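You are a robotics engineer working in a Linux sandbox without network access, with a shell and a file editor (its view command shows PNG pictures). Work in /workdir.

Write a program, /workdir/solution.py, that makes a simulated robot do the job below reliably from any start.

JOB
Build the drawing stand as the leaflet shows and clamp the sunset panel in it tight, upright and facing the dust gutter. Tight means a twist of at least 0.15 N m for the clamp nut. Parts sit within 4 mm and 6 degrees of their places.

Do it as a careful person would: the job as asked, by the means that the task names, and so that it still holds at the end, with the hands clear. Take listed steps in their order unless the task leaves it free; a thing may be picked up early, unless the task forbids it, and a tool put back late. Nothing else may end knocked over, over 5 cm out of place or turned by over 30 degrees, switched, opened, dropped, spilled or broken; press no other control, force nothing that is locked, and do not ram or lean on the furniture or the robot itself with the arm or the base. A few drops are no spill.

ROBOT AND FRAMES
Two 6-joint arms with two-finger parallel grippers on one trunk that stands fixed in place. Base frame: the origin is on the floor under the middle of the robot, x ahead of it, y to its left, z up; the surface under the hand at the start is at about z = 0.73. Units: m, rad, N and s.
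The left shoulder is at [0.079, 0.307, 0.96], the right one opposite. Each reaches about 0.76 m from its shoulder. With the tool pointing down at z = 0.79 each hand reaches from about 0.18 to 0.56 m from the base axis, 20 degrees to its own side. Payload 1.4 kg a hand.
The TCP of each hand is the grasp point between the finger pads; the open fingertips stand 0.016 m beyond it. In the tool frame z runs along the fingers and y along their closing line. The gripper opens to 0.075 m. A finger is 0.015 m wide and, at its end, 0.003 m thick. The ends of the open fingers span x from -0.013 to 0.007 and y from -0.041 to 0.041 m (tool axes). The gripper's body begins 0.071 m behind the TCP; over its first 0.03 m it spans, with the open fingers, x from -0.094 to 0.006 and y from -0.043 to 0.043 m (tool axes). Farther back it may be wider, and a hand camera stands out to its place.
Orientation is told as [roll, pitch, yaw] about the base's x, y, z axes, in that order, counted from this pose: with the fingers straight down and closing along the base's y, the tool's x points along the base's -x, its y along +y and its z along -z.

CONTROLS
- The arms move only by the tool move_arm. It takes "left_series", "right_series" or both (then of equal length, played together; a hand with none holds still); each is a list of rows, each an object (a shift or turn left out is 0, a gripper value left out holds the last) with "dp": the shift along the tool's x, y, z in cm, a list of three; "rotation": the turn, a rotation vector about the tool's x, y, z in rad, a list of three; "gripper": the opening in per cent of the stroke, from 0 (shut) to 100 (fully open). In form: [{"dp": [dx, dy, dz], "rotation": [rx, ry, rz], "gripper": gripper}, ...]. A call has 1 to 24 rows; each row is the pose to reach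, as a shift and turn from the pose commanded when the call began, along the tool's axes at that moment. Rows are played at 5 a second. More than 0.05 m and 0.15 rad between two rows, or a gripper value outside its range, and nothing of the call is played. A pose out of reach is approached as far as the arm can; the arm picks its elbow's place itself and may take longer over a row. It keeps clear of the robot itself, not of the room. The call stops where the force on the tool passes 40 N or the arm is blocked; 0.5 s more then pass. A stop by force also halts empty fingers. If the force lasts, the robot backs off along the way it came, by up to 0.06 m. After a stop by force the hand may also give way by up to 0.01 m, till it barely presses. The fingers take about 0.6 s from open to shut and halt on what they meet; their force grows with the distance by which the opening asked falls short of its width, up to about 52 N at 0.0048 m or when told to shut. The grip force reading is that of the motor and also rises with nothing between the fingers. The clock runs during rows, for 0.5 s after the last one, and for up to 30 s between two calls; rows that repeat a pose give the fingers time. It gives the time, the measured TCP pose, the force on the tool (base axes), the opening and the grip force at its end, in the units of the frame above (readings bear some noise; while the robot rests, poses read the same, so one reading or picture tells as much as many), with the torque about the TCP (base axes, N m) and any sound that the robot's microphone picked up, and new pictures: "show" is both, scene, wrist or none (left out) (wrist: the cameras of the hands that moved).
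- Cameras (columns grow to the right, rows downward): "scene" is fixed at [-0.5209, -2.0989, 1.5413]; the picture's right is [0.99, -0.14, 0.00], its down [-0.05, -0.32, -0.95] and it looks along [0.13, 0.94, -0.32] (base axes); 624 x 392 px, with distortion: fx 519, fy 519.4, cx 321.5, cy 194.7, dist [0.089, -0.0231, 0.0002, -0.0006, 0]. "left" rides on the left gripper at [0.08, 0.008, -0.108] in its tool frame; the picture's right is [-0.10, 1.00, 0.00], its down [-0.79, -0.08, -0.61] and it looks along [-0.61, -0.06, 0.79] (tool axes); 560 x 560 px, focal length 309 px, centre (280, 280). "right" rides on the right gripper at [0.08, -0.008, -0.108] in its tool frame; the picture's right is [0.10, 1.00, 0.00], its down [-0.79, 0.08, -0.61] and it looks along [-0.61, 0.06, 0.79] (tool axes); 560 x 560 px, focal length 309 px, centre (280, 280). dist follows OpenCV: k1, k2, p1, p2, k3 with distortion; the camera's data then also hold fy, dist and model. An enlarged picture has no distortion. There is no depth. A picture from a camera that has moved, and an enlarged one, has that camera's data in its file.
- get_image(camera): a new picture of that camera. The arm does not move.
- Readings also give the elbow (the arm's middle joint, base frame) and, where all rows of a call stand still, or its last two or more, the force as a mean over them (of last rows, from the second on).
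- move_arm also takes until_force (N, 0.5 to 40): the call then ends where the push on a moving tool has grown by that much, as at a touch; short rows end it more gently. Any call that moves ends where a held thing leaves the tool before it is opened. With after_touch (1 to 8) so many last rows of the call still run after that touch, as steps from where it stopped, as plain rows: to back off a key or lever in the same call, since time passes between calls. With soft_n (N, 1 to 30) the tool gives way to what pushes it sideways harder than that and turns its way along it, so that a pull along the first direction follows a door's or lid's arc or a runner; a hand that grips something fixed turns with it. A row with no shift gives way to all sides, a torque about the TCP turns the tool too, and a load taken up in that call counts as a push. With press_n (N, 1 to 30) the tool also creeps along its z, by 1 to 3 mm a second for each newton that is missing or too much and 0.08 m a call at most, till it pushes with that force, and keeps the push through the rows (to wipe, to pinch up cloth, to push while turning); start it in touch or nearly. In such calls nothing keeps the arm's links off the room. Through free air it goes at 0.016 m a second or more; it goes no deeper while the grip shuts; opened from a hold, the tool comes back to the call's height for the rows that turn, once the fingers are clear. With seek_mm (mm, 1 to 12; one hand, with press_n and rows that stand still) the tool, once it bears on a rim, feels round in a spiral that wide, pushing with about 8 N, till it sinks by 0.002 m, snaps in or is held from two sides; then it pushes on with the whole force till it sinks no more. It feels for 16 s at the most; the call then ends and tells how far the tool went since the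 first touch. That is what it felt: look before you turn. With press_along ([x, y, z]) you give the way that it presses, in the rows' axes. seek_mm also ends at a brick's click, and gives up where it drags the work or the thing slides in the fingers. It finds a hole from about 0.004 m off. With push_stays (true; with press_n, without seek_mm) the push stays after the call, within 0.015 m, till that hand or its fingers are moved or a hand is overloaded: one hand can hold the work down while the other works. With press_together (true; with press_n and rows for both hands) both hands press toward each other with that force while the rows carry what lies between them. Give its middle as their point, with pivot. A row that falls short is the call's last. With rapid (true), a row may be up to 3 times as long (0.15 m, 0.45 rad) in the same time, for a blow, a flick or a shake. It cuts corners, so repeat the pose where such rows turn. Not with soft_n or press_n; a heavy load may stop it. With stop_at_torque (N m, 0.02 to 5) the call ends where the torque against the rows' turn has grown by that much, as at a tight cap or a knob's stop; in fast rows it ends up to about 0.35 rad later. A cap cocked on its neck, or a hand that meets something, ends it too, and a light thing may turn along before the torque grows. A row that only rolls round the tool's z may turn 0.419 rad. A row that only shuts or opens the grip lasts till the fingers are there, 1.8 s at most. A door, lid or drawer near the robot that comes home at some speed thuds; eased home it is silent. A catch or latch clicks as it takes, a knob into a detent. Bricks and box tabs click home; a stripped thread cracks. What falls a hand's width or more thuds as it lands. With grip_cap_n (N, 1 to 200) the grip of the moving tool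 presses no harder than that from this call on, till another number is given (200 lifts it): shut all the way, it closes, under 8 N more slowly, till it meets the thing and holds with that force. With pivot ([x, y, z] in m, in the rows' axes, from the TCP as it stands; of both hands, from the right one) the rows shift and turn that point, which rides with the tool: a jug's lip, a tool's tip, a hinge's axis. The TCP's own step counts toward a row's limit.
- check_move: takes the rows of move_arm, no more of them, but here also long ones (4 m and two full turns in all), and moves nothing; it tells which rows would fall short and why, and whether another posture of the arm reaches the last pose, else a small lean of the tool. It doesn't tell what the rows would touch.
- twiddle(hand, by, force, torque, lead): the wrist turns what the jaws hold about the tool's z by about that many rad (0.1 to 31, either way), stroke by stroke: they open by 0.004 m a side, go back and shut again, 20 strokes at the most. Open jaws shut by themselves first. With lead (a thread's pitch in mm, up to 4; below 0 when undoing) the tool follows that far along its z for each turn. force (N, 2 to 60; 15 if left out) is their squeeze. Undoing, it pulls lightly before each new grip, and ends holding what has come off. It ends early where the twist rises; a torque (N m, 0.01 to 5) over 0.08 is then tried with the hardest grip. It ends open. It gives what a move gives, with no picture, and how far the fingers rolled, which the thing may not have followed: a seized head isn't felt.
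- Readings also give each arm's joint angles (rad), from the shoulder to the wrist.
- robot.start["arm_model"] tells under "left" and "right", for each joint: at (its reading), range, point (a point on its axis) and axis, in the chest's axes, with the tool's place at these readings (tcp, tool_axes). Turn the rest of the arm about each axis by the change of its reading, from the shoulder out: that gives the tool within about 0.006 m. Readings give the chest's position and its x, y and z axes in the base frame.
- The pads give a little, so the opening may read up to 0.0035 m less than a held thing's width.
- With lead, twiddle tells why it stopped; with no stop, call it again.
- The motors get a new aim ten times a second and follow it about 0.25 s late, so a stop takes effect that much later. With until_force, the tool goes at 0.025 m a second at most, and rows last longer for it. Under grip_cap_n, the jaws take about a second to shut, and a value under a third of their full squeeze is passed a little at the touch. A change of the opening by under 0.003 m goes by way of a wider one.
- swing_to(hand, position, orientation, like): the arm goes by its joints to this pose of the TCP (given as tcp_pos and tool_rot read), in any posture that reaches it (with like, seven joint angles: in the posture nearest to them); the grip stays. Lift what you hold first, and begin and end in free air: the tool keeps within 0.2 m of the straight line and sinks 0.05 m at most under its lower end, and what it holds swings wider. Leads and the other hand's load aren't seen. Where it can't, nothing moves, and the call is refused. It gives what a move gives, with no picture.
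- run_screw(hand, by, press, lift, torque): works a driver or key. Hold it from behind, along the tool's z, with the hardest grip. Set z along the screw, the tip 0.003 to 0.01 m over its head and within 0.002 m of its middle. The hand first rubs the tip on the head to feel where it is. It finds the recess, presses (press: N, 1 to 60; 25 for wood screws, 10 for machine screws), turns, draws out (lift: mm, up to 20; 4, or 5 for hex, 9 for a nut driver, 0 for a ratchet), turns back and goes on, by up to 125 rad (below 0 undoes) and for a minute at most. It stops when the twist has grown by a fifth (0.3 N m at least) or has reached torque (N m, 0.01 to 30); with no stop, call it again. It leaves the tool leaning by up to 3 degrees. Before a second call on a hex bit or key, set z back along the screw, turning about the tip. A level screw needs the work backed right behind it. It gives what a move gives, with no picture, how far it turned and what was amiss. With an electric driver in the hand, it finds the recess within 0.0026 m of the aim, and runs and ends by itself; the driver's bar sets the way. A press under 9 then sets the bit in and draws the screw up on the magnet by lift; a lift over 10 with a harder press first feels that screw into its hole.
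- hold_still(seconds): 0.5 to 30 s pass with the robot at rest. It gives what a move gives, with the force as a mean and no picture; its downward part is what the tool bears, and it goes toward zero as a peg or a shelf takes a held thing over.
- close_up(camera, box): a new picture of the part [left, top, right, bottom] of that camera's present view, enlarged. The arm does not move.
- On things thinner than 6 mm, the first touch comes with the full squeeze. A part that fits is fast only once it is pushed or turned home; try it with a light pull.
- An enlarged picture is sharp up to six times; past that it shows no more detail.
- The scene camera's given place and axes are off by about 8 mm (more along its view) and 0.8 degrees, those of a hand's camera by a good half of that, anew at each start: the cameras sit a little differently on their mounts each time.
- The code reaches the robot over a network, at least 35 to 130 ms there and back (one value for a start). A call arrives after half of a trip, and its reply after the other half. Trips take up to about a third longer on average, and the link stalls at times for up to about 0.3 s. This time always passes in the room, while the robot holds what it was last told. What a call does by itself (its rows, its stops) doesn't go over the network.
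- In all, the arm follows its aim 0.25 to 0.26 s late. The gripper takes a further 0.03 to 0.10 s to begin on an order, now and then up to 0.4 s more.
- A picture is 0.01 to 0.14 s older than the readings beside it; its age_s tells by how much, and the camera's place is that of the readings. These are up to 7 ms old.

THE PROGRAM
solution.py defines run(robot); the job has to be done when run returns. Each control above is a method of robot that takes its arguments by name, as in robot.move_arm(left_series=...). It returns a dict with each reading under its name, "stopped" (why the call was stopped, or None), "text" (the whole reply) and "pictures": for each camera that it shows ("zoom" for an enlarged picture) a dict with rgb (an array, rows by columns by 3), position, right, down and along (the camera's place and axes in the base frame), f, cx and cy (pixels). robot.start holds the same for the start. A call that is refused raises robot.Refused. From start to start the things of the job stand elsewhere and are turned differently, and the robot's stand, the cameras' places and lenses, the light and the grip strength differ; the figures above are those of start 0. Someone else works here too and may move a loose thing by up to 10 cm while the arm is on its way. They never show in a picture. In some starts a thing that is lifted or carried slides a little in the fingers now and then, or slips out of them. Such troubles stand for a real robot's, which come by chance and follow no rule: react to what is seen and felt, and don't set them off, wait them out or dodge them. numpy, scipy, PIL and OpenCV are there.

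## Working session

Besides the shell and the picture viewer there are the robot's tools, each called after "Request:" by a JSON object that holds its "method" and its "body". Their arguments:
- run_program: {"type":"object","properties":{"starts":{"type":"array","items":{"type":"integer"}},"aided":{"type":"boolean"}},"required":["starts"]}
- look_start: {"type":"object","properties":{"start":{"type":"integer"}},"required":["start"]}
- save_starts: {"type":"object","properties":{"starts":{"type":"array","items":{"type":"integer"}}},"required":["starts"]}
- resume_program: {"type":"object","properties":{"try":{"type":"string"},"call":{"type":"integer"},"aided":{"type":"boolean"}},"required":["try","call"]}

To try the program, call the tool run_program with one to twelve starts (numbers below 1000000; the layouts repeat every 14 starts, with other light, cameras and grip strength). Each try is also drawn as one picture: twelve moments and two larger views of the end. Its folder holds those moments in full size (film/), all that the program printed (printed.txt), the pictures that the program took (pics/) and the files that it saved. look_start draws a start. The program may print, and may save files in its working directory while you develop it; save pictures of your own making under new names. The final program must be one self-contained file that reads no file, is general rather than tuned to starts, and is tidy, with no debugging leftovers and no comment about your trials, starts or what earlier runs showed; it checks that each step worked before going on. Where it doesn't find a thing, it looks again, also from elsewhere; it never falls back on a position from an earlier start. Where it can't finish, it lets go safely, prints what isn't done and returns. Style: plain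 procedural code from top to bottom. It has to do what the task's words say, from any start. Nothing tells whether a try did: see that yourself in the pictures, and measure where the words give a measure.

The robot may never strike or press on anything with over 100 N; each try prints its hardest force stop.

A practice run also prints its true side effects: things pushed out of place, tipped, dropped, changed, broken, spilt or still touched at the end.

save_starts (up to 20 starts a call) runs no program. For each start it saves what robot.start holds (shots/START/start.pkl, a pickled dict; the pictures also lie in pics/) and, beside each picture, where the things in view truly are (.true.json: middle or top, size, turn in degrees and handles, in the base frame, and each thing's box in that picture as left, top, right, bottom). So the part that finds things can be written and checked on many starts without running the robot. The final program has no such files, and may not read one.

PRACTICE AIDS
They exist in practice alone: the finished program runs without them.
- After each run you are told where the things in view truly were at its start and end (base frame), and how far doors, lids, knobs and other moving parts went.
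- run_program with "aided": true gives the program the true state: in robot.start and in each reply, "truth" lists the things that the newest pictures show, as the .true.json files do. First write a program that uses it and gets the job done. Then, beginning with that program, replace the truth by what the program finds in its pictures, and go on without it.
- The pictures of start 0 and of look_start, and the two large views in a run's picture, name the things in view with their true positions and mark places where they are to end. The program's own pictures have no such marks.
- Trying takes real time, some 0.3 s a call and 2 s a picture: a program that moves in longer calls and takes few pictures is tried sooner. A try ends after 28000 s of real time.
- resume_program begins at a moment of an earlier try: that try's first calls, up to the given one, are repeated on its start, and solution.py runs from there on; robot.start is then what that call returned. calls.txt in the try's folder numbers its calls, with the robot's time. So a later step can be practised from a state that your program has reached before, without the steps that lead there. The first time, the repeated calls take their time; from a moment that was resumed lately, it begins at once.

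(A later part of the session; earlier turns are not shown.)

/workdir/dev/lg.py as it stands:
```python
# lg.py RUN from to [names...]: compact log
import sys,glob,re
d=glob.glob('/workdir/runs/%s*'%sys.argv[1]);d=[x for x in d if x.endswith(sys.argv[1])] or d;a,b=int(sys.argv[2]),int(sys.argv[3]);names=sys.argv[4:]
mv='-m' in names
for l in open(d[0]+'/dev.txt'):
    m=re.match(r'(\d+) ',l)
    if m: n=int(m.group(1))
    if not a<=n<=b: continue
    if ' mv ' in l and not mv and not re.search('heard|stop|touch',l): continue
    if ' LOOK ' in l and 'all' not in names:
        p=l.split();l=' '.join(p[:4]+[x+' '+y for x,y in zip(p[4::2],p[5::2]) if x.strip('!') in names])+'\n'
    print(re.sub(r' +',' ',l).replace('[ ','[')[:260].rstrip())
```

```bash
cd /workdir; grep -h "TAKE" runs/032_start{4,18,0}/dev.txt | sed 's/  */ /g'; for s in 4 18; do echo == $s; grep TRIAL runs/032_start$s/dev.txt | cut -d' ' -f3- | sort -k1,1 -k4,4n; done; tail -12 runs/032_start0/dev.txt | cut -c1-150; python dev/lg.py 032_start11 26 75 base -m | cut -c1-210
```

```text
43 TAKE post 1 right [ 0. 8.4 -71.1 -1702.1 1702.1 793.7] skew 0.00 cost 1.2 True
43 TAKE post 1 right [ 0. 8.2 -90.7 -1643.3 1643.3 855.4] skew 0.15 cost 1.7 True
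80 TAKE post 1 right [ 0. 8.7 -90. -1583.5 1583.5 914.2] skew 0.15 cost 4.9 True
43 TAKE post 1 right [ 0. 10. -85. -1209.2 1209.2 1209.2] skew 0.00 cost 9.4 True
== 4
both -1 0.9 -2.0 -0.2 0.1 -1.5 14.0 0.9 -0.6 14.2 -0.2
both 1 -0.7 -1.8 -0.6 0.1 -0.2 16.1 1.3 -0.6 16.4 1.1
both 1 0.7 -1.8 -0.7 0.8 -0.7 15.5 1.4 -0.6 15.8 0.2
both -1 -0.5 -1.6 -0.4 -0.7 -1.1 14.5 0.5 -0.6 14.7 -0.2
both -1 1.0 -1.0 -1.2 0.2 -0.6 15.4 0.6 -0.6 15.9 1.6
both -1 -0.7 -0.5 -0.3 0.1 3.5 18.8 -0.3 1.0 19.7 7.4
both -1 1.2 -0.5 -0.7 0.4 -0.3 13.7 1.2 -0.5 13.7 0.7
both -1 -0.2 -0.3 -1.1 -0.0 -1.7 14.7 0.7 -0.6 14.8 -0.7
both -1 -0.5 0.6 0.4 0.6 0.7 12.9 1.0 -0.5 12.7 -2.4
both -1 -1.4 1.0 0.7 0.9 0.1 13.0 1.1 -0.6 13.0 0.1
both -1 1.6 1.5 0.1 -0.2 -0.1 14.3 0.9 -0.6 14.2 0.0
both -1 -1.3 1.8 -0.9 0.3 -0.1 13.3 0.8 -0.5 13.4 0.1
hard -1 -0.4 -2.2 -0.8 -0.1 0.8 19.6 -0.9 -2.5 20.6 5.1
hard 1 0.8 -2.2 0.6 1.1 -3.9 13.3 1.4 -0.6 12.9 -0.5
hard 1 1.3 -1.8 -0.7 1.8 -3.5 13.1 1.7 -0.6 12.6 -0.9
hard -1 -0.4 -1.7 -0.6 1.7 -4.1 12.0 1.5 -0.5 11.6 -1.9
hard -1 1.2 -1.7 -0.9 4.1 3.5 20.1 3.7 -1.9 20.6 5.8
hard -1 -0.2 -1.5 0.0 0.1 -3.1 13.0 1.0 -0.4 12.7 -1.1
hard 1 1.6 -1.3 -1.0 1.1 -2.2 14.4 1.6 -0.6 14.3 -0.7
hard -1 -0.6 -1.2 -0.1 0.7 -3.7 12.8 1.4 -0.6 12.2 0.0
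hard 1 -1.0 -0.7 1.0 0.7 -2.5 13.3 1.4 -0.6 12.9 -1.5
hard 1 0.6 -0.5 -0.2 1.0 -3.7 13.2 1.5 -0.0 12.9 0.0
hard -1 0.9 -0.3 -1.2 1.1 -3.9 12.8 1.3 -0.4 12.6 -0.5
hard 1 1.0 -0.3 -0.0 1.3 -2.5 13.5 1.4 -0.6 13.1 -0.6
hard 1 1.8 0.2 -0.6 1.4 -3.7 12.9 1.7 -0.6 12.4 -2.5
plain -1 -0.3 -2.1 1.1 0.2 1.1 19.7 0.1 -2.5 20.4 7.9
plain 1 1.1 -1.4 -1.0 0.6 -1.1 14.5 1.4 -0.6 14.4 -2.0
plain -1 1.5 -0.8 -1.2 1.3 0.1 19.5 0.6 -1.7 20.2 3.0
plain -1 0.0 -0.5 -1.0 0.8 -0.8 15.4 1.0 -0.6 15.4 -1.0
plain 1 1.1 -0.2 -1.1 0.8 -1.2 15.0 1.5 -0.6 15.3 -0.2
plain -1 -0.5 0.3 0.3 0.9 -1.1 14.7 1.5 -0.6 14.4 0.3
plain -1 -0.3 0.6 -0.8 1.5 -0.5 14.9 1.6 -0.7 14.9 0.4
plain -1 -0.9 0.8 -1.2 0.5 -0.9 15.0 0.9 -0.4 14.9 0.9
plain 1 0.7 0.8 -0.9 1.2 -1.1 16.0 1.3 -0.6 16.0 -0.1
plain 1 1.2 1.0 -0.6 0.9 -1.2 15.9 1.5 -0.6 16.0 1.9
plain -1 -1.2 1.6 0.7 1.4 0.0 15.1 1.4 -0.6 14.8 -0.3
plain 1 0.2 1.6 1.0 1.1 -0.6 14.6 1.3 -0.5 14.2 0.9
scrub -1 -0.2 -2.9 0.1 2.5 1.7 20.0 1.8 -3.3 20.6 6.8
scrub 1 -1.5 -2.1 0.3 -0.0 -1.4 15.7 0.4 -0.6 15.6 1.3
scrub 1 0.7 -1.6 -0.5 0.8 1.5 19.7 0.3 -2.2 20.7 6.6
scrub -1 1.0 -1.2 -0.5 1.2 -0.8 15.4 1.5 -0.6 15.6 0.6
scrub 1 -1.2 -1.2 0.7 1.1 -1.2 14.7 1.4 -0.6 14.6 1.2
scrub -1 -0.5 -1.1 -0.6 1.3 -0.5 14.0 1.0 -0.6 14.1 0.2
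scrub -1 -0.7 -1.0 -1.0 0.6 -0.4 15.3 1.3 -0.6 15.5 -1.0
scrub 1 0.4 -0.9 0.5 0.3 -0.8 16.0 0.9 -0.6 16.2 1.0
scrub 1 -1.8 0.1 0.1 0.5 -1.4 16.0 0.8 -0.6 16.5 -0.3
scrub -1 -0.2 0.6 0.1 0.6 -0.9 14.8 1.1 -0.6 14.6 0.8
scrub 1 -1.3 0.7 -0.1 1.0 -0.8 14.1 1.4 -0.6 13.7 -0.2
scrub -1 -0.7 1.1 -0.4 1.6 -0.1 14.9 1.6 -0.7 14.9 -0.6
scrub -1 -1.0 1.3 -0.6 0.8 -0.3 14.3 1.1 -0.5 14.0 0.6
xcorner -1 0.7 -2.5 -0.3 0.2 0.2 15.8 0.9 -0.6 15.6 -0.9
xcorner 1 1.2 -2.2 -0.6 1.4 -0.6 15.4 1.3 -0.6 15.5 0.1
xcorner -1 -0.6 -2.1 -0.2 1.5 2.1 19.6 1.7 -1.8 20.9 7.2
xcorner 1 1.8 -1.5 -0.0 0.4 -1.2 14.1 1.2 -0.5 14.2 0.4
xcorner -1 0.0 -1.4 0.0 3.1 3.6 19.3 2.8 -1.3 20.6 9.8
xcorner 1 2.3 -1.2 -0.8 -0.6 2.1 19.4 -0.8 -2.4 20.6 8.4
xcorner 1 -0.8 -1.0 -0.8 0.5 -1.2 15.0 1.4 -0.6 14.8 0.1
xcorner 1 -1.2 -0.7 -0.7 0.5 -1.3 13.4 1.2 -0.6 13.4 -0.6
xcorner -1 -1.8 -0.5 0.2 -0.3 -1.1 14.0 0.5 -0.6 13.7 0.1
xcorner 1 -1.1 0.0 0.1 -2.4 3.5 19.6 -3.2 -0.1 20.6 7.5
xcorner -1 0.0 0.6 -0.5 0.8 -1.2 14.2 1.3 -0.7 14.2 1.5
xcorner 1 0.7 0.8 -0.8 0.4 -1.7 13.9 1.4 -0.6 14.5 -0.4
== 18
both 1 -1.4 -2.4 -0.2 0.4 4.1 19.1 1.4 -0.7 19.2 0.9
both 1 1.7 -1.9 -1.2 2.2 5.7 19.5 2.1 -3.0 20.2 5.9
both 1 2.5 -1.9 -0.2 2.5 5.2 19.6 2.2 -2.2 20.1 6.2
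both 1 -0.8 -1.7 -0.1 2.0 4.9 19.6 1.0 -3.0 21.2 3.2
both -1 -0.5 -0.4 -0.3 -0.3 -0.9 14.0 0.7 -0.2 13.6 -0.2
both -1 0.7 -0.4 -0.1 -0.8 1.0 14.7 0.6 -0.3 14.3 -0.3
both -1 -0.7 0.4 0.2 -1.4 0.1 14.7 0.4 -0.3 14.4 0.2
both -1 -2.0 0.6 -1.0 -1.0 1.3 15.2 0.5 -0.4 15.0 1.4
both 1 1.7 0.8 -0.6 3.1 6.5 19.9 1.6 -2.3 20.4 5.4
hard -1 -0.3 -2.7 -0.7 1.1 -11.9 8.8 0.9 0.7 7.8 -2.3
hard 1 -0.0 -2.1 -1.0 2.3 -11.6 10.3 1.1 0.7 9.4 0.4
hard 1 -0.0 -1.6 -0.2 2.0 -11.3 9.3 0.3 0.6 8.6 -1.0
hard -1 0.3 -1.5 -1.1 1.5 2.3 19.6 1.6 -2.4 20.3 3.6
hard 1 -0.2 -1.5 0.1 1.1 -10.8 8.7 0.8 0.7 7.1 -2.5
hard -1 -0.7 -1.4 -0.5 1.2 -10.5 9.6 0.9 0.6 8.5 -1.4
hard -1 -1.7 -0.3 -0.4 -1.2 1.9 19.1 -1.8 -2.5 19.9 7.4
hard 1 1.9 -0.3 -1.1 0.7 -10.2 9.9 0.8 0.6 8.9 -0.1
hard 1 -1.2 0.5 -0.3 1.4 -8.7 9.4 0.7 0.6 9.1 -0.8
hard 1 -0.5 0.9 -1.1 1.2 -8.6 10.3 0.7 0.3 9.3 -0.3
plain 1 -1.4 -2.3 -0.9 -0.2 -2.4 14.3 0.7 -0.2 13.4 -0.6
plain 1 -1.8 -2.0 -1.3 0.0 -1.2 14.5 0.8 -0.3 13.7 0.1
plain -1 -0.5 -1.4 -0.6 -0.2 -1.4 15.8 -0.3 -0.4 16.2 -0.4
plain -1 -1.4 -1.2 -0.2 -0.6 -2.0 13.7 0.8 -0.3 13.0 -0.5
plain -1 1.4 -0.5 -0.4 -0.2 -1.7 15.5 -0.2 -0.3 15.9 1.4
plain 1 0.7 0.1 0.5 0.7 -0.3 15.6 0.9 -0.5 14.7 1.4
plain -1 -0.4 0.5 -0.8 1.0 0.3 13.8 0.7 -0.4 13.1 0.2
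plain -1 -2.1 0.6 0.5 -0.5 -1.6 15.2 0.9 -0.4 14.7 0.7
plain -1 1.6 1.5 -0.8 0.7 -1.0 15.3 0.9 -0.4 14.5 0.1
scrub -1 -2.0 -2.2 0.1 0.8 0.6 18.4 1.4 -0.5 19.1 2.8
scrub -1 0.4 -1.9 -0.2 1.4 -1.7 16.8 1.0 -0.4 17.3 -0.2
scrub -1 0.6 -1.6 -0.4 -2.7 2.3 19.7 -2.7 -2.9 20.3 5.8
scrub 1 0.2 -1.6 -0.2 -0.5 -1.3 16.0 0.6 -0.4 16.1 0.2
scrub -1 -1.9 -1.0 0.2 -0.1 -1.3 15.0 0.8 -0.5 14.3 -0.4
scrub -1 -1.8 -0.1 0.6 0.9 -0.5 14.3 0.9 -0.4 13.5 1.1
scrub -1 -2.3 -0.1 0.3 0.2 0.6 15.9 0.7 -0.5 15.4 0.3
scrub 1 0.7 0.5 -0.9 0.4 -0.1 16.2 1.2 -0.6 16.4 -0.7
scrub -1 -0.1 0.9 -0.2 -0.9 -0.5 15.9 -0.3 -0.3 16.6 0.5
xcorner 1 -1.7 -2.0 0.2 -3.3 4.5 20.2 -4.4 -3.6 21.2 5.3
xcorner 1 -0.3 -1.0 -0.3 -2.4 3.0 20.1 -3.5 -3.3 21.2 6.2
xcorner -1 -1.5 -0.7 -0.6 -1.1 -2.0 14.3 0.1 -0.5 13.7 0.9
xcorner 1 0.0 -0.6 -0.3 -2.8 3.7 20.2 -2.8 -2.3 20.4 3.1
xcorner -1 -0.2 -0.2 -1.4 -0.1 -1.1 14.6 0.4 -0.5 14.1 -0.2
xcorner 1 -1.4 -0.2 -0.2 0.3 -1.3 14.2 0.6 -0.3 13.7 0.2
xcorner 1 1.0 -0.0 -0.2 1.7 -3.0 13.7 1.2 -0.4 13.9 -0.2
xcorner -1 -0.1 0.6 -0.6 -0.6 2.4 19.5 0.3 -2.5 20.3 6.4
xcorner -1 1.7 0.9 0.1 -0.3 -1.5 13.5 -0.3 -0.5 13.6 0.4
79 LOOK l f464 base 92,95/1/208 rail 92,84/1/144 post1 95,86/5/99 post2 91,82/0/78 board 100,94/0/82 block 96,86/0/25 !nut 42,34/0/42
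80  mv r8 p[353.2 -31.8 937.2] F[-0.2 -0.6  2.7] M[-0.07, 0.0, 0.01] w17.0 g52   
81  mv r8 p[353.1 -31.8 937.3] F[1.4 1.3 0.8] M[0.01, -0.27, 0.01] w17.0 g51   
82  mv r8 p[352.8 -31.6 937.2] F[0.4 1.6 2.5] M[-0.08, -0.06, 0.0] w17.0 g52   
83 LOOK r f309 post1 89,86/1/39 panel 80,62/3/62
84 LOOK l f463 base 93,95/0/205 rail 92,83/0/144 post1 93,86/1/99 post2 89,79/0/78 board 100,94/0/82 block 96,86/0/27 !nut 48,39/1/41
85  mv r24 p[353.2 -31.1 935.5] F[-0.6 -0.5 12.9] M[-0.39, 0.03, -0.04] w17.2 g52   
86 LOOK l f467 base 89,92/1/200 rail 92,84/0/144 post2 91,79/0/78 board 100,94/0/80 post1 93,90/3/97 nut 55,34/0/43
86 TRIAL hard -1 -0.2 -1.2 0.6 -1.1 3.4 22.2 -0.6 -1.1 23.1 12.9
87  mv r7 p[353.2 -30.6 935.5] F[-0.5 -1.1 12.6] M[-0.33, -0.06, 0.03] w17.2 g52   
88  mv r6 p[353.  -30.7 936.3] F[0.9 0.6 5.4] M[-0.07, -0.24, 0.04] w17.2 g52   
88 END real 1900s
26 LOOK r f309
26 FIND base least 0.30 3.10 (array([425.4, 38.3, 740.9]), 179)
26 FIND board least 0.30 1.59 (array([377.3, -23.8, 730.2]), -90)
26 FIND ledge least 0.30 2.25 (array([329.8, 259. , 736.8]), 0)
26 FIND post 1 least 0.30 1.97 (array([465.4, -273.8, 746.5]), -180)
26 FIND post 2 least 0.30 1.89 (array([409. , -273.5, 747.7]), 0)
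26 FIND rail least 0.30 3.59 (array([520.8, -272.8, 738.2]), -90)
26 FIND block least 0.30 1.08 (array([598.9, -222. , 738.8]), 90)
26 FIND panel least 0.30 1.96 (array([595.4, -221.8, 748. ]), -90)
26 FIND clamp least 0.30 2.50 (array([315.8, 161. , 730.6]), 40)
26 FIND gutter least 0.30 2.68 (array([546.1, 251. , 735.4]), 106)
26 FIND nut least 0.30 1.03 (array([502.9, -491.6, 730.1]), -132)
26 CHECKPOINT 26 real 114s
26 STEP ['post 1']
26 CARRY [420.8 38.7 739.7] [304. -100. 730.] cost 2.9
27 mv r3 p[277.1 -379.9 1068.9] F[-0.6 0.9 -1.3] M[0.01, 0.0, 0.01] w74.9 g0
28 mv l16 p[508.9 22. 822.3] F[-5.3 3.4 0.8] M[0.01, -0.03, 0.04] w74.9 g0
29 mv l1 p[507.4 21.6 820.9] F[-2. 1.3 0.6] M[0.01, 0.03, 0.02] w30.2 g0
30 mv r16 p[354.2 31.1 817.8] F[0. 1.1 -0.5] M[-0.04, -0.03, -0.03] w74.9 g0
31 mv r1 p[354.7 30.9 817.8] F[-0.7 -0.5 1. ] M[-0.04, 0.01, -0.02] w30.2 g0
32 LOOK l f309 base 95,92/1/131
33 LOOK r f309 base 91,91/2/209
34 mv l6 p[510.2 22.4 792.7] F[0.1 0. 0.6] M[0.01, 0.02, 0.03] w30.2 g0 r6 p[355.7 30.7 787.7] F[-2.8 -1.9 0.8] M[-0.02, -0.01, -0.02] w30.2 g0
35 mv l1 p[511.2 23.1 791.5] F[0.9 -1. 1.1] M[0.05, 0.08, -0.04] w5.4 g60 r1 p[355.6 30.7 787.9] F[-0.7 0.7 1. ] M[-0.01, -0.06, -0.03] w5.4 g60
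36 mv l3 p[508.1 20.7 801.2] F[4.7 -4.3 -6. ] M[-0.19, 0.07, 0.04] w5.4 g60 r3 p[352. 28.5 798.4] F[-2.6 -1.9 -8.4] M[0.07, 0.2, -0.02] w5.4 g60
37 mv l19 p[320.2 -34.1 804.5] F[6.4 -3.5 -6.4] M[-0.19, 0.03, 0.15] w5.4 g60 r19 p[310.9 -185. 799.9] F[-2.8 1.1 -8.3] M[0.12, -0.08, 0.19] w5.4 g60
38 mv l5 p[318.2 -33.9 787.3] F[1.2 -0.3 14.6] M[0.22, 0.06, 0.13] w5.4 g60 r5 p[312.7 -185.3 780.3] F[-2.9 -3.4 12.9] M[0.26, -0.36, 0.03] w5.4 g60
39 mv l1 p[315.8 -37. 786.7] F[-2.1 1.3 9.8] M[0.11, -0.05, 0.07] w30.2 g0 r1 p[308.1 -192.2 779.4] F[-0.1 -4.2 11.1] M[0.01, -0.11, -0.07] w29.2 g0
40 mv l4 p[316.5 -33.1 825.2] F[0.5 1. -1.7] M[0.0, 0.0, 0.0] w30.2 g0 r4 p[312.9 -186.8 818.8] F[-0.8 0. -2.2] M[-0.03, -0.05, -0.02] w29.5 g0
41 LOOK l f309 base 97,96/14/267
42 LOOK r f309 base 91,87/2/123
42 carried [1.4 0.4 5.8 56.1 1.6 -112.8]
42 CHECKPOINT 42 real 153s
42 STEP ['post 1']
42 CARRY [304.3 -101.4 735.8] [304.7 -100. 730. ] cost 0.4
43 mv l15 p[279.8 379.8 1071. ] F[2.2 0.4 1.3] M[0.0, -0.04, 0.03] w30.2 g0
44 mv l1 p[278.2 379. 1070.3] F[-0.5 0.3 -0.8] M[-0.01, 0.0, -0.02] w74.9 g0
45 mv r8 p[279.2 -380.6 1069.7] F[0.8 0.9 -1.5] M[-0.02, -0.01, -0.06] w29.5 g0
46 mv r1 p[278.5 -379.6 1070.5] F[1.7 -1.2 1.8] M[-0.03, -0.02, 0.01] w74.9 g0
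47 mv l15 p[321.9 -36.2 815.9] F[-2.3 3.5 0. ] M[0.0, 0.04, -0.01] w74.9 g0
48 mv l1 p[322.4 -36.8 815.3] F[-0.1 -0.7 0.2] M[0.01, 0.02, 0.0] w30.2 g0
49 mv r9 p[308.4 -184.9 811.1] F[1.9 0.8 -1. ] M[-0.04, 0.03, 0.01] w74.9 g0
50 mv r1 p[308.6 -184.6 810.7] F[0.3 0. -1. ] M[0.01, 0.0, 0.0] w29.9 g0
51 LOOK l f309 !base 20,11/0/211
52 LOOK r f309 !base 18,17/2/113
52 PRINT Trouble: the base is not where it was
52 at run > next_move > next_move > place_base > carry_base > carry_base
53 mv r9 p[278.5 -379.6 1067.5] F[-1. -0.1 -1.8] M[0.01, -0.03, -0.05] w29.9 g0
54 mv r1 p[277.9 -379.2 1068.4] F[0.8 -1.6 1.1] M[0.01, -0.04, 0.0] w74.9 g0
55 mv l8 p[239.4 106.2 1071.2] F[1.2 -0.3 0.8] M[-0.03, 0.02, 0.03] w30.2 g0
56 mv l1 p[237.7 107.2 1070.8] F[1.1 -1. 1.2] M[0.01, 0.0, -0.02] w74.9 g0
57 LOOK l f309 !base 22,10/1/298
58 mv l12 p[429.4 200.3 973.5] F[1.3 -1.2 -0.2] M[0.04, 0.01, 0.02] w74.9 g0
59 LOOK l f309 !base 25,19/1/253
60 mv l8 p[426. 76.4 1000.4] F[3.2 0.8 0.2] M[0.08, 0.03, 0.01] w74.9 g0
61 LOOK l f309 !base 20,12/2/149
62 mv l11 p[436.3 79.7 1081.1] F[-1.4 2.4 -2.1] M[-0.01, -0.05, -0.01] w74.9 g0
63 LOOK l f309
64 mv l9 p[439.8 438.1 1091.7] F[-2.9 -1.1 -2.1] M[0.03, -0.06, 0.04] w74.9 g0
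65 LOOK l f309
66 mv l5 p[267.4 379.5 1044.1] F[2.3 1.2 0.5] M[0.01, 0.03, -0.01] w74.9 g0
67 LOOK l f309
68 mv l3 p[276.9 379.9 1069.7] F[1.5 -0.7 1.5] M[0.0, 0.02, 0.0] w74.9 g0
69 mv r8 p[248.8 -103.2 1108.2] F[-0.9 0.7 -1.1] M[0.03, 0.03, 0.02] w74.9 g0
70 LOOK r f309 !base 19,5/0/158
71 mv r12 p[414.6 -217.4 990.7] F[-3.1 -0.4 -0.9] M[-0.03, -0.03, -0.04] w74.9 g0
72 LOOK r f309 !base 18,10/1/273
73 mv r6 p[423.6 -47.8 960.1] F[2.4 0.3 0.8] M[-0.03, 0.02, 0.02] w74.9 g0
74 LOOK r f309
75 mv r12 p[406.2 -108.6 1117.5] F[-2. -1.5 -3.3] M[0.02, -0.03, 0.01] w74.9 g0
```

```bash
cd /workdir && grep "FIND\|CHECKP" runs/032_start11/dev.txt | tail -22 | cut -c1-120; grep "CHECKP\|TAKE\|CARRY\|PRINT\|TRIAL" runs/032_start0/dev.txt | cut -c1-120; head -c 1500 runs/032_start0/calls.txt; ls -la --time-style=full-iso runs/032_start0/ov | tail -12
```

```text
26 FIND nut least 0.30 1.03 (array([ 502.9, -491.6,  730.1]), -132)
26 CHECKPOINT 26 real 114s
42 CHECKPOINT 42 real 153s
80 FIND base least 0.30 1.86 (array([ 248.5, -132.2,  730.9]), -97)
80 CHECKPOINT 80 real 214s
106 FIND nut least 0.74 None (array([ 504.4, -493.1,  729.5]), -133)
106 FIND nut least 0.74 None (array([ 504.4, -493.1,  729.5]), -133)
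106 CHECKPOINT 106 real 306s
132 CHECKPOINT 132 real 409s
158 FIND nut least 0.39 0.80 (array([ 505.9, -491.1,  731.7]), -78)
158 FIND nut least 0.90 None (array([ 505.9, -491.1,  731.7]), -78)
158 CHECKPOINT 158 real 522s
184 FIND nut least 0.57 0.76 (array([ 503.6, -493.2,  729.4]), -153)
184 FIND nut least 0.86 0.91 (array([ 503.3, -493. ,  729. ]), -20)
184 CHECKPOINT 184 real 632s
210 CHECKPOINT 210 real 736s
236 FIND nut least 0.64 1.15 (array([ 501.8, -490.5,  730.5]), 85)
236 CHECKPOINT 236 real 843s
262 FIND nut least 0.68 None (array([ 502.6, -491.9,  729.5]), 84)
262 FIND nut least 0.68 None (array([ 502.6, -491.9,  729.5]), 84)
262 CHECKPOINT 262 real 949s
288 CHECKPOINT 288 real 1055s
0 CHECKPOINT 0 real 0s
26 CHECKPOINT 26 real 114s
26 CARRY [420.7  19.6 737.3] [ 325. -100.  730.] cost 2.0
43 CHECKPOINT 43 real 153s
43 TAKE post 1 right [    0.     10.    -85.  -1209.2  1209.2  1209.2] skew 0.00 cost 9.4 True
86 TRIAL hard -1 -0.2 -1.2 0.6 -1.1 3.4 22.2 -0.6 -1.1 23.1 12.9
1 1.7 s move_arm
2 4.1 s move_arm
3 4.2 s get_image
4 7.6 s move_arm
5 7.7 s get_image
6 10.0 s move_arm
7 10.1 s get_image
8 13.1 s move_arm
9 13.2 s get_image
10 15.7 s move_arm
11 15.8 s get_image
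12 17.7 s move_arm
13 17.8 s get_image
14 19.2 s move_arm
15 21.4 s move_arm
16 21.5 s get_image
17 25.2 s move_arm
18 25.3 s get_image
19 27.8 s move_arm
20 27.9 s get_image
21 30.9 s move_arm
22 31.1 s get_image
23 33.5 s move_arm
24 33.6 s get_image
25 35.6 s move_arm
26 35.7 s get_image
27 66.5 s move_arm
28 67.9 s move_arm
29 71.7 s move_arm
30 72.7 s move_arm
31 76.2 s move_arm
32 77.4 s move_arm
33 77.5 s get_image
34 78.0 s get_image
35 80.2 s move_arm
36 81.5 s move_arm
37 82.8 s move_arm
38 87.5 s move_arm
39 89.1 s move_arm
40 90.6 s move_arm
41 91.9 s move_arm
42 92.0 s get_image
43 92.7 s get_image
44 99.8 s move_arm
45 101.0 s move_arm
46 103.6 s move_arm
47 104.8 s move_arm
48 105.0 s get_image
49 106.8 s move_arm
50 106.9 s get_image
51 110.0 s move_arm
52 111.2 s move_arm
53 113.3 s move_arm
54 113.4 s get_image
55 119.8 s move_arm
56 122.3 s move_arm
57 122.4 s get_image
58 125.0 s move_arm
59 128.9 s move_arm
60 129.0 s get_image
61 129.5 s close_up
62 132.1 s move_arm
63 134.3 s move_arm
64 134.5 s get_image
65 134.8 s close_up
66 137.4 s move_arm
67 139.8 s move_arm
68 142.1 s move_arm
69 144.3 s move_arm
70 144.4 s get_image
71 144.8 s close_up
72 147.3 s move_arm
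73 149.6 s move_arm
74 151.8 s move_arm
75 154.1 s move_arm
76 156.3 s move_arm
77 158.5 s move-rw-r--r-- 1 agent agent 522267 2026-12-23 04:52:54.183524617 +0000 057.pkl
-rw-r--r-- 1 agent agent 522277 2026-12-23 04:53:02.759100658 +0000 060.pkl
-rw-r--r-- 1 agent agent 522296 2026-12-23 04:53:04.507929070 +0000 061.pkl
-rw-r--r-- 1 agent agent 522314 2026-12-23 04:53:10.775655561 +0000 064.pkl
-rw-r--r-- 1 agent agent 522312 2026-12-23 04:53:12.206102270 +0000 065.pkl
-rw-r--r-- 1 agent agent 522316 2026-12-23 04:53:23.081021908 +0000 070.pkl
-rw-r--r-- 1 agent agent 522318 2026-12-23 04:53:24.315347879 +0000 071.pkl
-rw-r--r-- 1 agent agent 522317 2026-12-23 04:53:38.926044660 +0000 078.pkl
-rw-r--r-- 1 agent agent 522316 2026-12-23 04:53:40.305620045 +0000 079.pkl
-rw-r--r-- 1 agent agent 522318 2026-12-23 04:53:48.007936090 +0000 083.pkl
-rw-r--r-- 1 agent agent 522316 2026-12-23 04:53:49.349861095 +0000 084.pkl
-rw-r--r-- 1 agent agent 522314 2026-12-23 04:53:55.726583341 +0000 086.pkl
```

View /workdir/runs/032_start11/film.png

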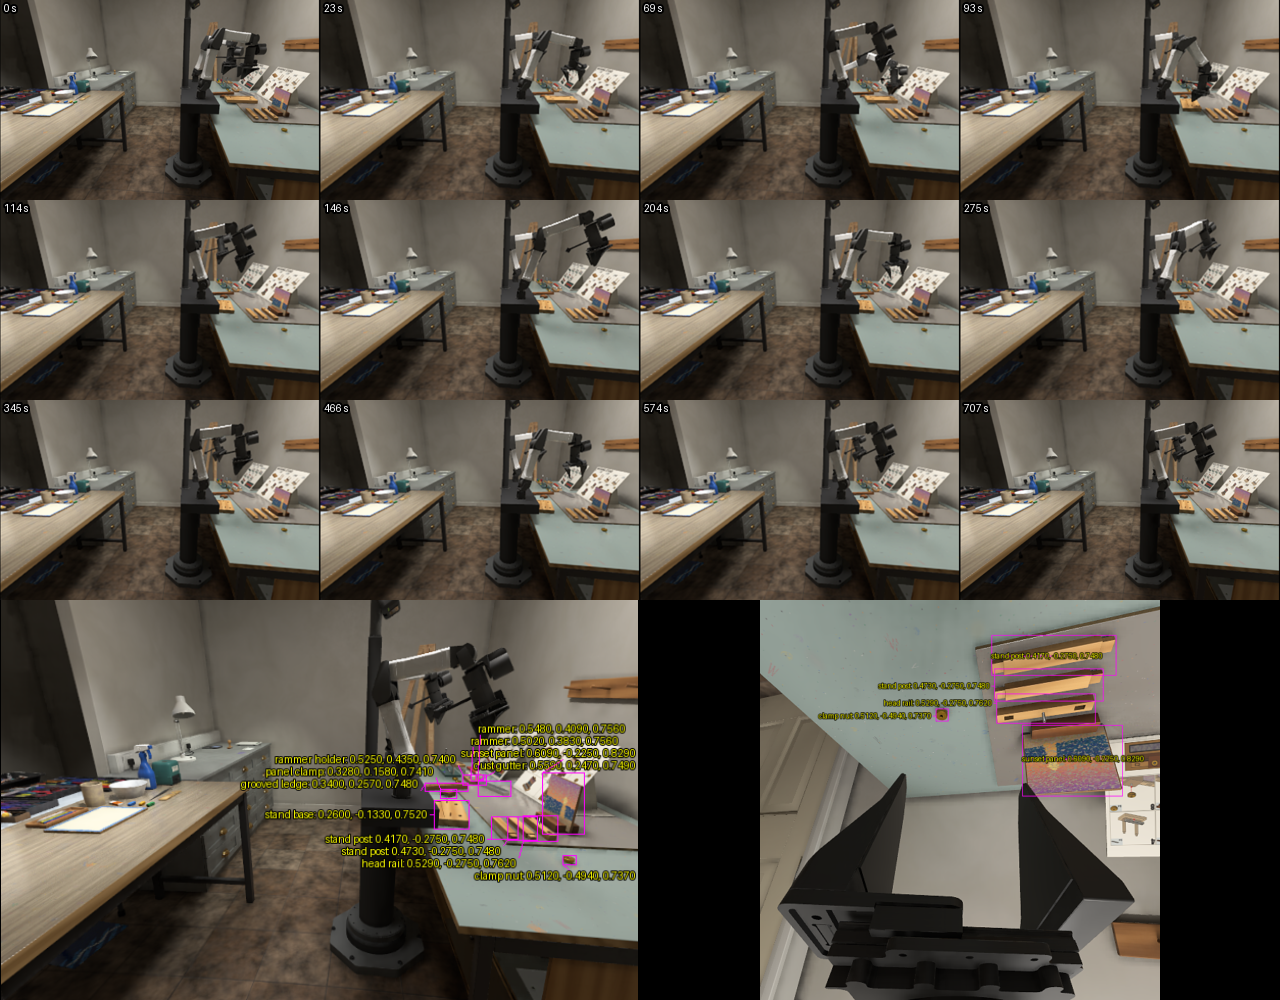

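```bash
cd /workdir; for r in 031_start15 031_start16 032_start18; do echo == $r; grep -B7 "slipped out" runs/$r/dev.txt | grep -v LOOK | sed 's/  */ /g' | cut -c1-330; done; grep -h "left the tool\|no longer\|thud" runs/02*/dev.txt | cut -c1-300 | head
```

```text
== 031_start15
64 mv r1 p[ 476.8 -310.3 804.9] F[-4. 1. 0.9] M[-0.03, -0.01, -0.01] w75.0 g0 
66 mv r5 p[ 473.2 -298.9 776.5] F[ 1.3 -1. 0.2] M[-0.02, 0.07, 0.0] w50.0 g0 
68 mv r11 p[ 472.2 -291.1 759.1] F[-0.1 0.6 1.2] M[0.0, -0.02, -0.02] w50.0 g0 
69 mv r1 p[ 472.5 -291.3 759.2] F[-0.2 0. 2. ] M[0.09, -0.02, -0.01] w25.1 g60 
70 mv r6 p[ 474.2 -306.8 802.1] F[-0.2 0.3 0. ] M[-0.05, 0.02, -0.02] w0.0 g42 stopped in row 6 (right hand): the held thing left the tool; the commanded pose is now the measured one stopped in row 6 (right hand): the held thing left the tool; the commanded pose is now the measured one
70 PRINT Trouble: the post 1 slipped out of the fingers
--
184 mv r12 p[ 484.8 -134. 806.5] F[-4.2 -0.9 -0.3] M[0.0, 0.06, 0.03] w74.6 g0 
186 mv r5 p[ 487.5 -132.9 777.7] F[0.5 0.9 1.2] M[-0.04, 0.05, 0.02] w41.6 g0 
188 mv r11 p[ 489.1 -133.9 757.4] F[0.9 1.1 1. ] M[-0.03, 0.0, -0.01] w41.6 g0 
189 mv r1 p[ 487.8 -133.2 756.7] F[ 2.7 1. -0.5] M[0.04, 0.03, -0.01] w17.0 g60 
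190 mv r6 p[ 485.6 -134. 803.6] F[ 0.1 0.1 -1.4] M[0.04, -0.02, 0.01] w0.0 g46 
190 PRINT Trouble: the post 1 slipped out of the fingers
== 031_start16
141 mv r11 p[ 410.8 -283.1 753.1] F[1.2 0.7 0.4] M[-0.02, 0.01, 0.01] w42.6 g0 
142 mv r1 p[ 410.7 -283.1 753.1] F[ 1. 0.3 -0.2] M[0.0, 0.01, 0.02] w17.1 g56 
143 mv r6 p[ 409.2 -297.6 797.8] F[-1. 0.9 -0.8] M[-0.05, -0.03, -0.04] w17.1 g56 
144 in hand [-0.5 -0.2 4. -1.9 1.2 0.9]
145 mv r24 p[ 427.2 -151. 1137. ] F[ 1.6 -0.2 0. ] M[0.01, 0.04, 0.07] w17.1 g57 
146 mv r11 p[ 382.1 -143.6 1065. ] F[-0.5 0.7 -0.6] M[-0.04, 0.0, -0.02] w0.0 g43 stopped in row 8 (right hand): the held thing left the tool; the commanded pose is now the measured one heard: thud | stopped in row 8 (right hand): the held thing left the tool; the commanded pose is now the measured one
146 PRINT Trouble: the post 2 slipped out of the fingers
== 032_start18
47 mv r1 p[ 466.2 -131.1 801.5] F[-0.1 1.4 0.2] M[0.0, 0.02, -0.01] w75.1 g0 
49 mv r5 p[ 464.3 -142.5 770.9] F[-0.8 -0.1 1.6] M[0.0, 0.02, -0.04] w45.1 g0 
51 mv r11 p[ 467.1 -150.3 752.5] F[-2.4 -1.5 0.9] M[-0.03, 0.01, 0.06] w45.1 g0 
52 mv r1 p[ 466.3 -150.8 752.7] F[2.6 1.7 2.2] M[0.03, 0.04, 0.04] w17.0 g53 
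53 mv r6 p[ 463.2 -136.2 796.9] F[-0.4 0.1 -0.5] M[0.02, -0.02, 0.05] w0.0 g40 stopped in row 6 (right hand): the held thing left the tool; the commanded pose is now the measured one stopped in row 6 (right hand): the held thing left the tool; the commanded pose is now the measured one
53 PRINT Trouble: the post 1 slipped out of the fingers
178  mv l6 p[545.  264.9 811.5] F[ 0.5 -0.4 -0.5] M[0.02, -0.01, -0.01] w0.0 g41  stopped in row 6 (left hand): the held thing left the tool; the commanded pose is now the measured one stopped in row 6 (left hand): the held thing left the tool; the commanded pose is now the measured one
<run_path>.Failed: the left arm did not get there (stopped in row 6 (left hand): the held thing left the tool; the commanded pose is now the measured one)
```

```bash
cd /workdir && python dev/lg.py 031_start16 485 499 panel block -m | cut -c1-330; python dev/lg.py 031_start22 50 60 base -m | cut -c1-330;  python dev/lg.py 031_start17 318 344 rail base | cut -c1-130
```

```text
485 LOOK l f798 panel 91,86/2/68
485 released True [-0.2 -1.5 0.2 -0.2 -1.5 0.2 -0.2 -1.5 0.5 -0.2 -1.5 0.5]
485 CHECKPOINT 485 real 1147s
485 STEP ['panel']
485 TAKE panel right [86.9 0. 59. 0. 1047.2 0. ] skew 0.15 cost 0.6 True
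486 mv l10 p[278.3 379.6 1069.5] F[0.9 -0.2 -0.5] M[-0.04, -0.02, 0.04] w75.0 g0
487 mv r24 p[540.6 -209.6 919.3] F[-7.6 2.2 -0.6] M[-0.02, -0.1, 0.02] w34.2 g0
488 mv r6 p[594. -248.3 850.1] F[-5.5 2.1 0.7] M[-0.01, -0.07, 0.01] w34.2 g0
489 mv r1 p[595. -248.3 850. ] F[-5.2 1.6 0.6] M[0.0, -0.02, 0.02] w75.0 g0
490 LOOK r f309 panel 70,63/15/114 !block 44,35/3/67
491 mv r5 p[599.1 -231.3 820.6] F[5.8 -2.6 -2.6] M[0.0, 0.04, -0.02] w33.3 g0
492 LOOK r f309 block 66,62/15/56 panel 90,69/10/83
493 mv r10 p[602.9 -225.5 809.8] F[-5.1 1. 0.7] M[-0.05, -0.01, 0.0] w33.3 g0
494 mv r13 p[585.6 -224.8 805.9] F[2.6 -0.9 -0.6] M[0.03, 0.01, -0.03] w22.2 g0
495 mv r1 p[585.6 -224.8 805.4] F[-3.9 1.6 0.9] M[-0.06, -0.04, 0.02] w5.4 g56
496 mv r6 p[596.1 -253.4 839.1] F[-6.5 3.7 -1.2] M[-0.14, -0.52, -0.05] w5.4 g56
496 PRINT Trouble: the right arm did not get there (it fell short)
496 at run > next_move > next_move > add_part > take > take > glide > go_through
497 mv r24 p[608.3 -304.2 871.9] F[3.7 -2.4 -1.7] M[-0.1, -0.03, 0.0] w5.4 g56 stopped in row 4 (right hand): the force on the tool passed its limit at 40 N (the readings are from after the stop); the commanded pose is now the measured one stops so far: 1, the
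497 PRINT Trouble: the right arm did not get there (stopped in row 4 (right hand): the force on the tool passed its limit at 40 N (the readings are from after the stop); the commanded pose is now the measured one)
497 at run > recover > survey > look_around > park > travel > go_through
498 mv r23 p[279.6 -381.7 1083.5] F[2.2 0. 0.3] M[-0.01, -0.01, -0.06] w5.4 g56 stops so far: 1, the hardest at 40 N
499 mv l7 p[227.5 122.3 1085.7] F[-0.7 0. -1.9] M[-0.02, -0.07, -0.06] w75.0 g0 stops so far: 1, the hardest at 40 N
50 mv r1 p[521.9 67.1 823.4] F[-1.2 -0.2 0.8] M[-0.02, 0.04, -0.02] w30.4 g0
51 LOOK l f309 base 91,91/2/218
52 LOOK r f309 base 97,95/1/114
53 mv l6 p[367.2 91.2 781.8] F[-0.3 -0.1 0.9] M[0.01, 0.04, -0.03] w30.4 g0 r6 p[520. 66.7 794.4] F[-1.5 -1.9 1.5] M[-0.06, 0.04, -0.01] w30.4 g0
54 mv l1 p[363.8 92.4 781.4] F[-2.3 1. 2.1] M[-0.1, -0.12, 0.0] w5.4 g60 r1 p[521.3 66. 793.5] F[-2.5 -1.8 1. ] M[-0.1, -0.01, 0.01] w5.4 g60
55 mv l6 p[362.5 97.7 821.3] F[-1.6 -1.7 -9.1] M[-0.04, 0.03, -0.13] w5.3 g60 r6 p[518.7 64.5 820.5] F[-1.7 -0.8 -5.2] M[0.09, 0.11, -0.06] w5.4 g60
56 mv l24 p[336.4 -26.3 823.3] F[-5.5 3.9 -6.9] M[0.13, -0.02, -0.06] w5.4 g60 r24 p[330. -183.5 820.6] F[3.1 1.5 -6.1] M[-0.01, 0.04, -0.14] w5.4 g60
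57 mv l9 p[336.8 -25.9 777.3] F[0.7 -0.1 1.8] M[-0.03, -0.21, 0.01] w5.4 g60 r9 p[326.3 -182.8 776.6] F[-5.1 -1.5 8.3] M[0.03, -0.06, 0.02] w5.4 g60 stopped in row 9 (right hand): the force on the tool passed its limit at 42 N (the readings are from after the
58 mv l1 p[336.8 -25.9 777.4] F[0.3 -0.1 0.7] M[-0.04, -0.05, -0.05] w5.4 g60 r1 p[326.3 -182.8 776.7] F[-5.5 -2.1 8.5] M[-0.06, -0.07, 0.0] w5.4 g60 stops so far: 1, the hardest at 42 N
59 mv l1 p[336.5 -25.6 777.3] F[0.1 -1.1 -0.1] M[0.03, -0.01, 0.01] w30.4 g0 r1 p[326.2 -183.1 776. ] F[-0.2 -0.9 0.9] M[-0.04, 0.03, 0.01] w30.4 g0 stops so far: 1, the hardest at 42 N
60 mv l3 p[337.5 -26. 814.3] F[-0.6 -0.2 -0.6] M[0.01, 0.0, -0.01] w30.4 g0 r3 p[326.5 -182.2 815.4] F[-0.4 -1.4 -3. ] M[0.02, -0.05, -0.01] w30.4 g0 stops so far: 1, the hardest at 42 N
60 PRINT Trouble: the hands lost their hold on the base
60 at run > next_move > next_move > place_base > carry_base > carry_base
318 LOOK r f309 base 58,72/1/56 rail 82,80/3/70
318 in hand [-3.5 0.1 1.4 0.9 -3.8 -1. ]
320 LOOK r f309 rail 85,76/0/69
323 LOOK r f309 rail 82,71/0/69
324 LOOK l f669 rail 90,88/2/148
327 LOOK r f309 rail 85,76/0/69
328 LOOK l f666 rail 84,80/1/148
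332 LOOK r f309 rail 84,74/0/70
333 LOOK l f693 rail 88,92/6/99
336 LOOK r f309 rail 84,72/0/70
337 LOOK l f671 rail 95,96/4/143
342 LOOK r f309 rail 80,74/0/70
343 LOOK l f746 rail 92,92/3/117
344 PRINT Trouble: the pictures do not show the rail over its seat
344 at run > next_move > next_move > add_part > fit_part > put_into_seat > line_up
```

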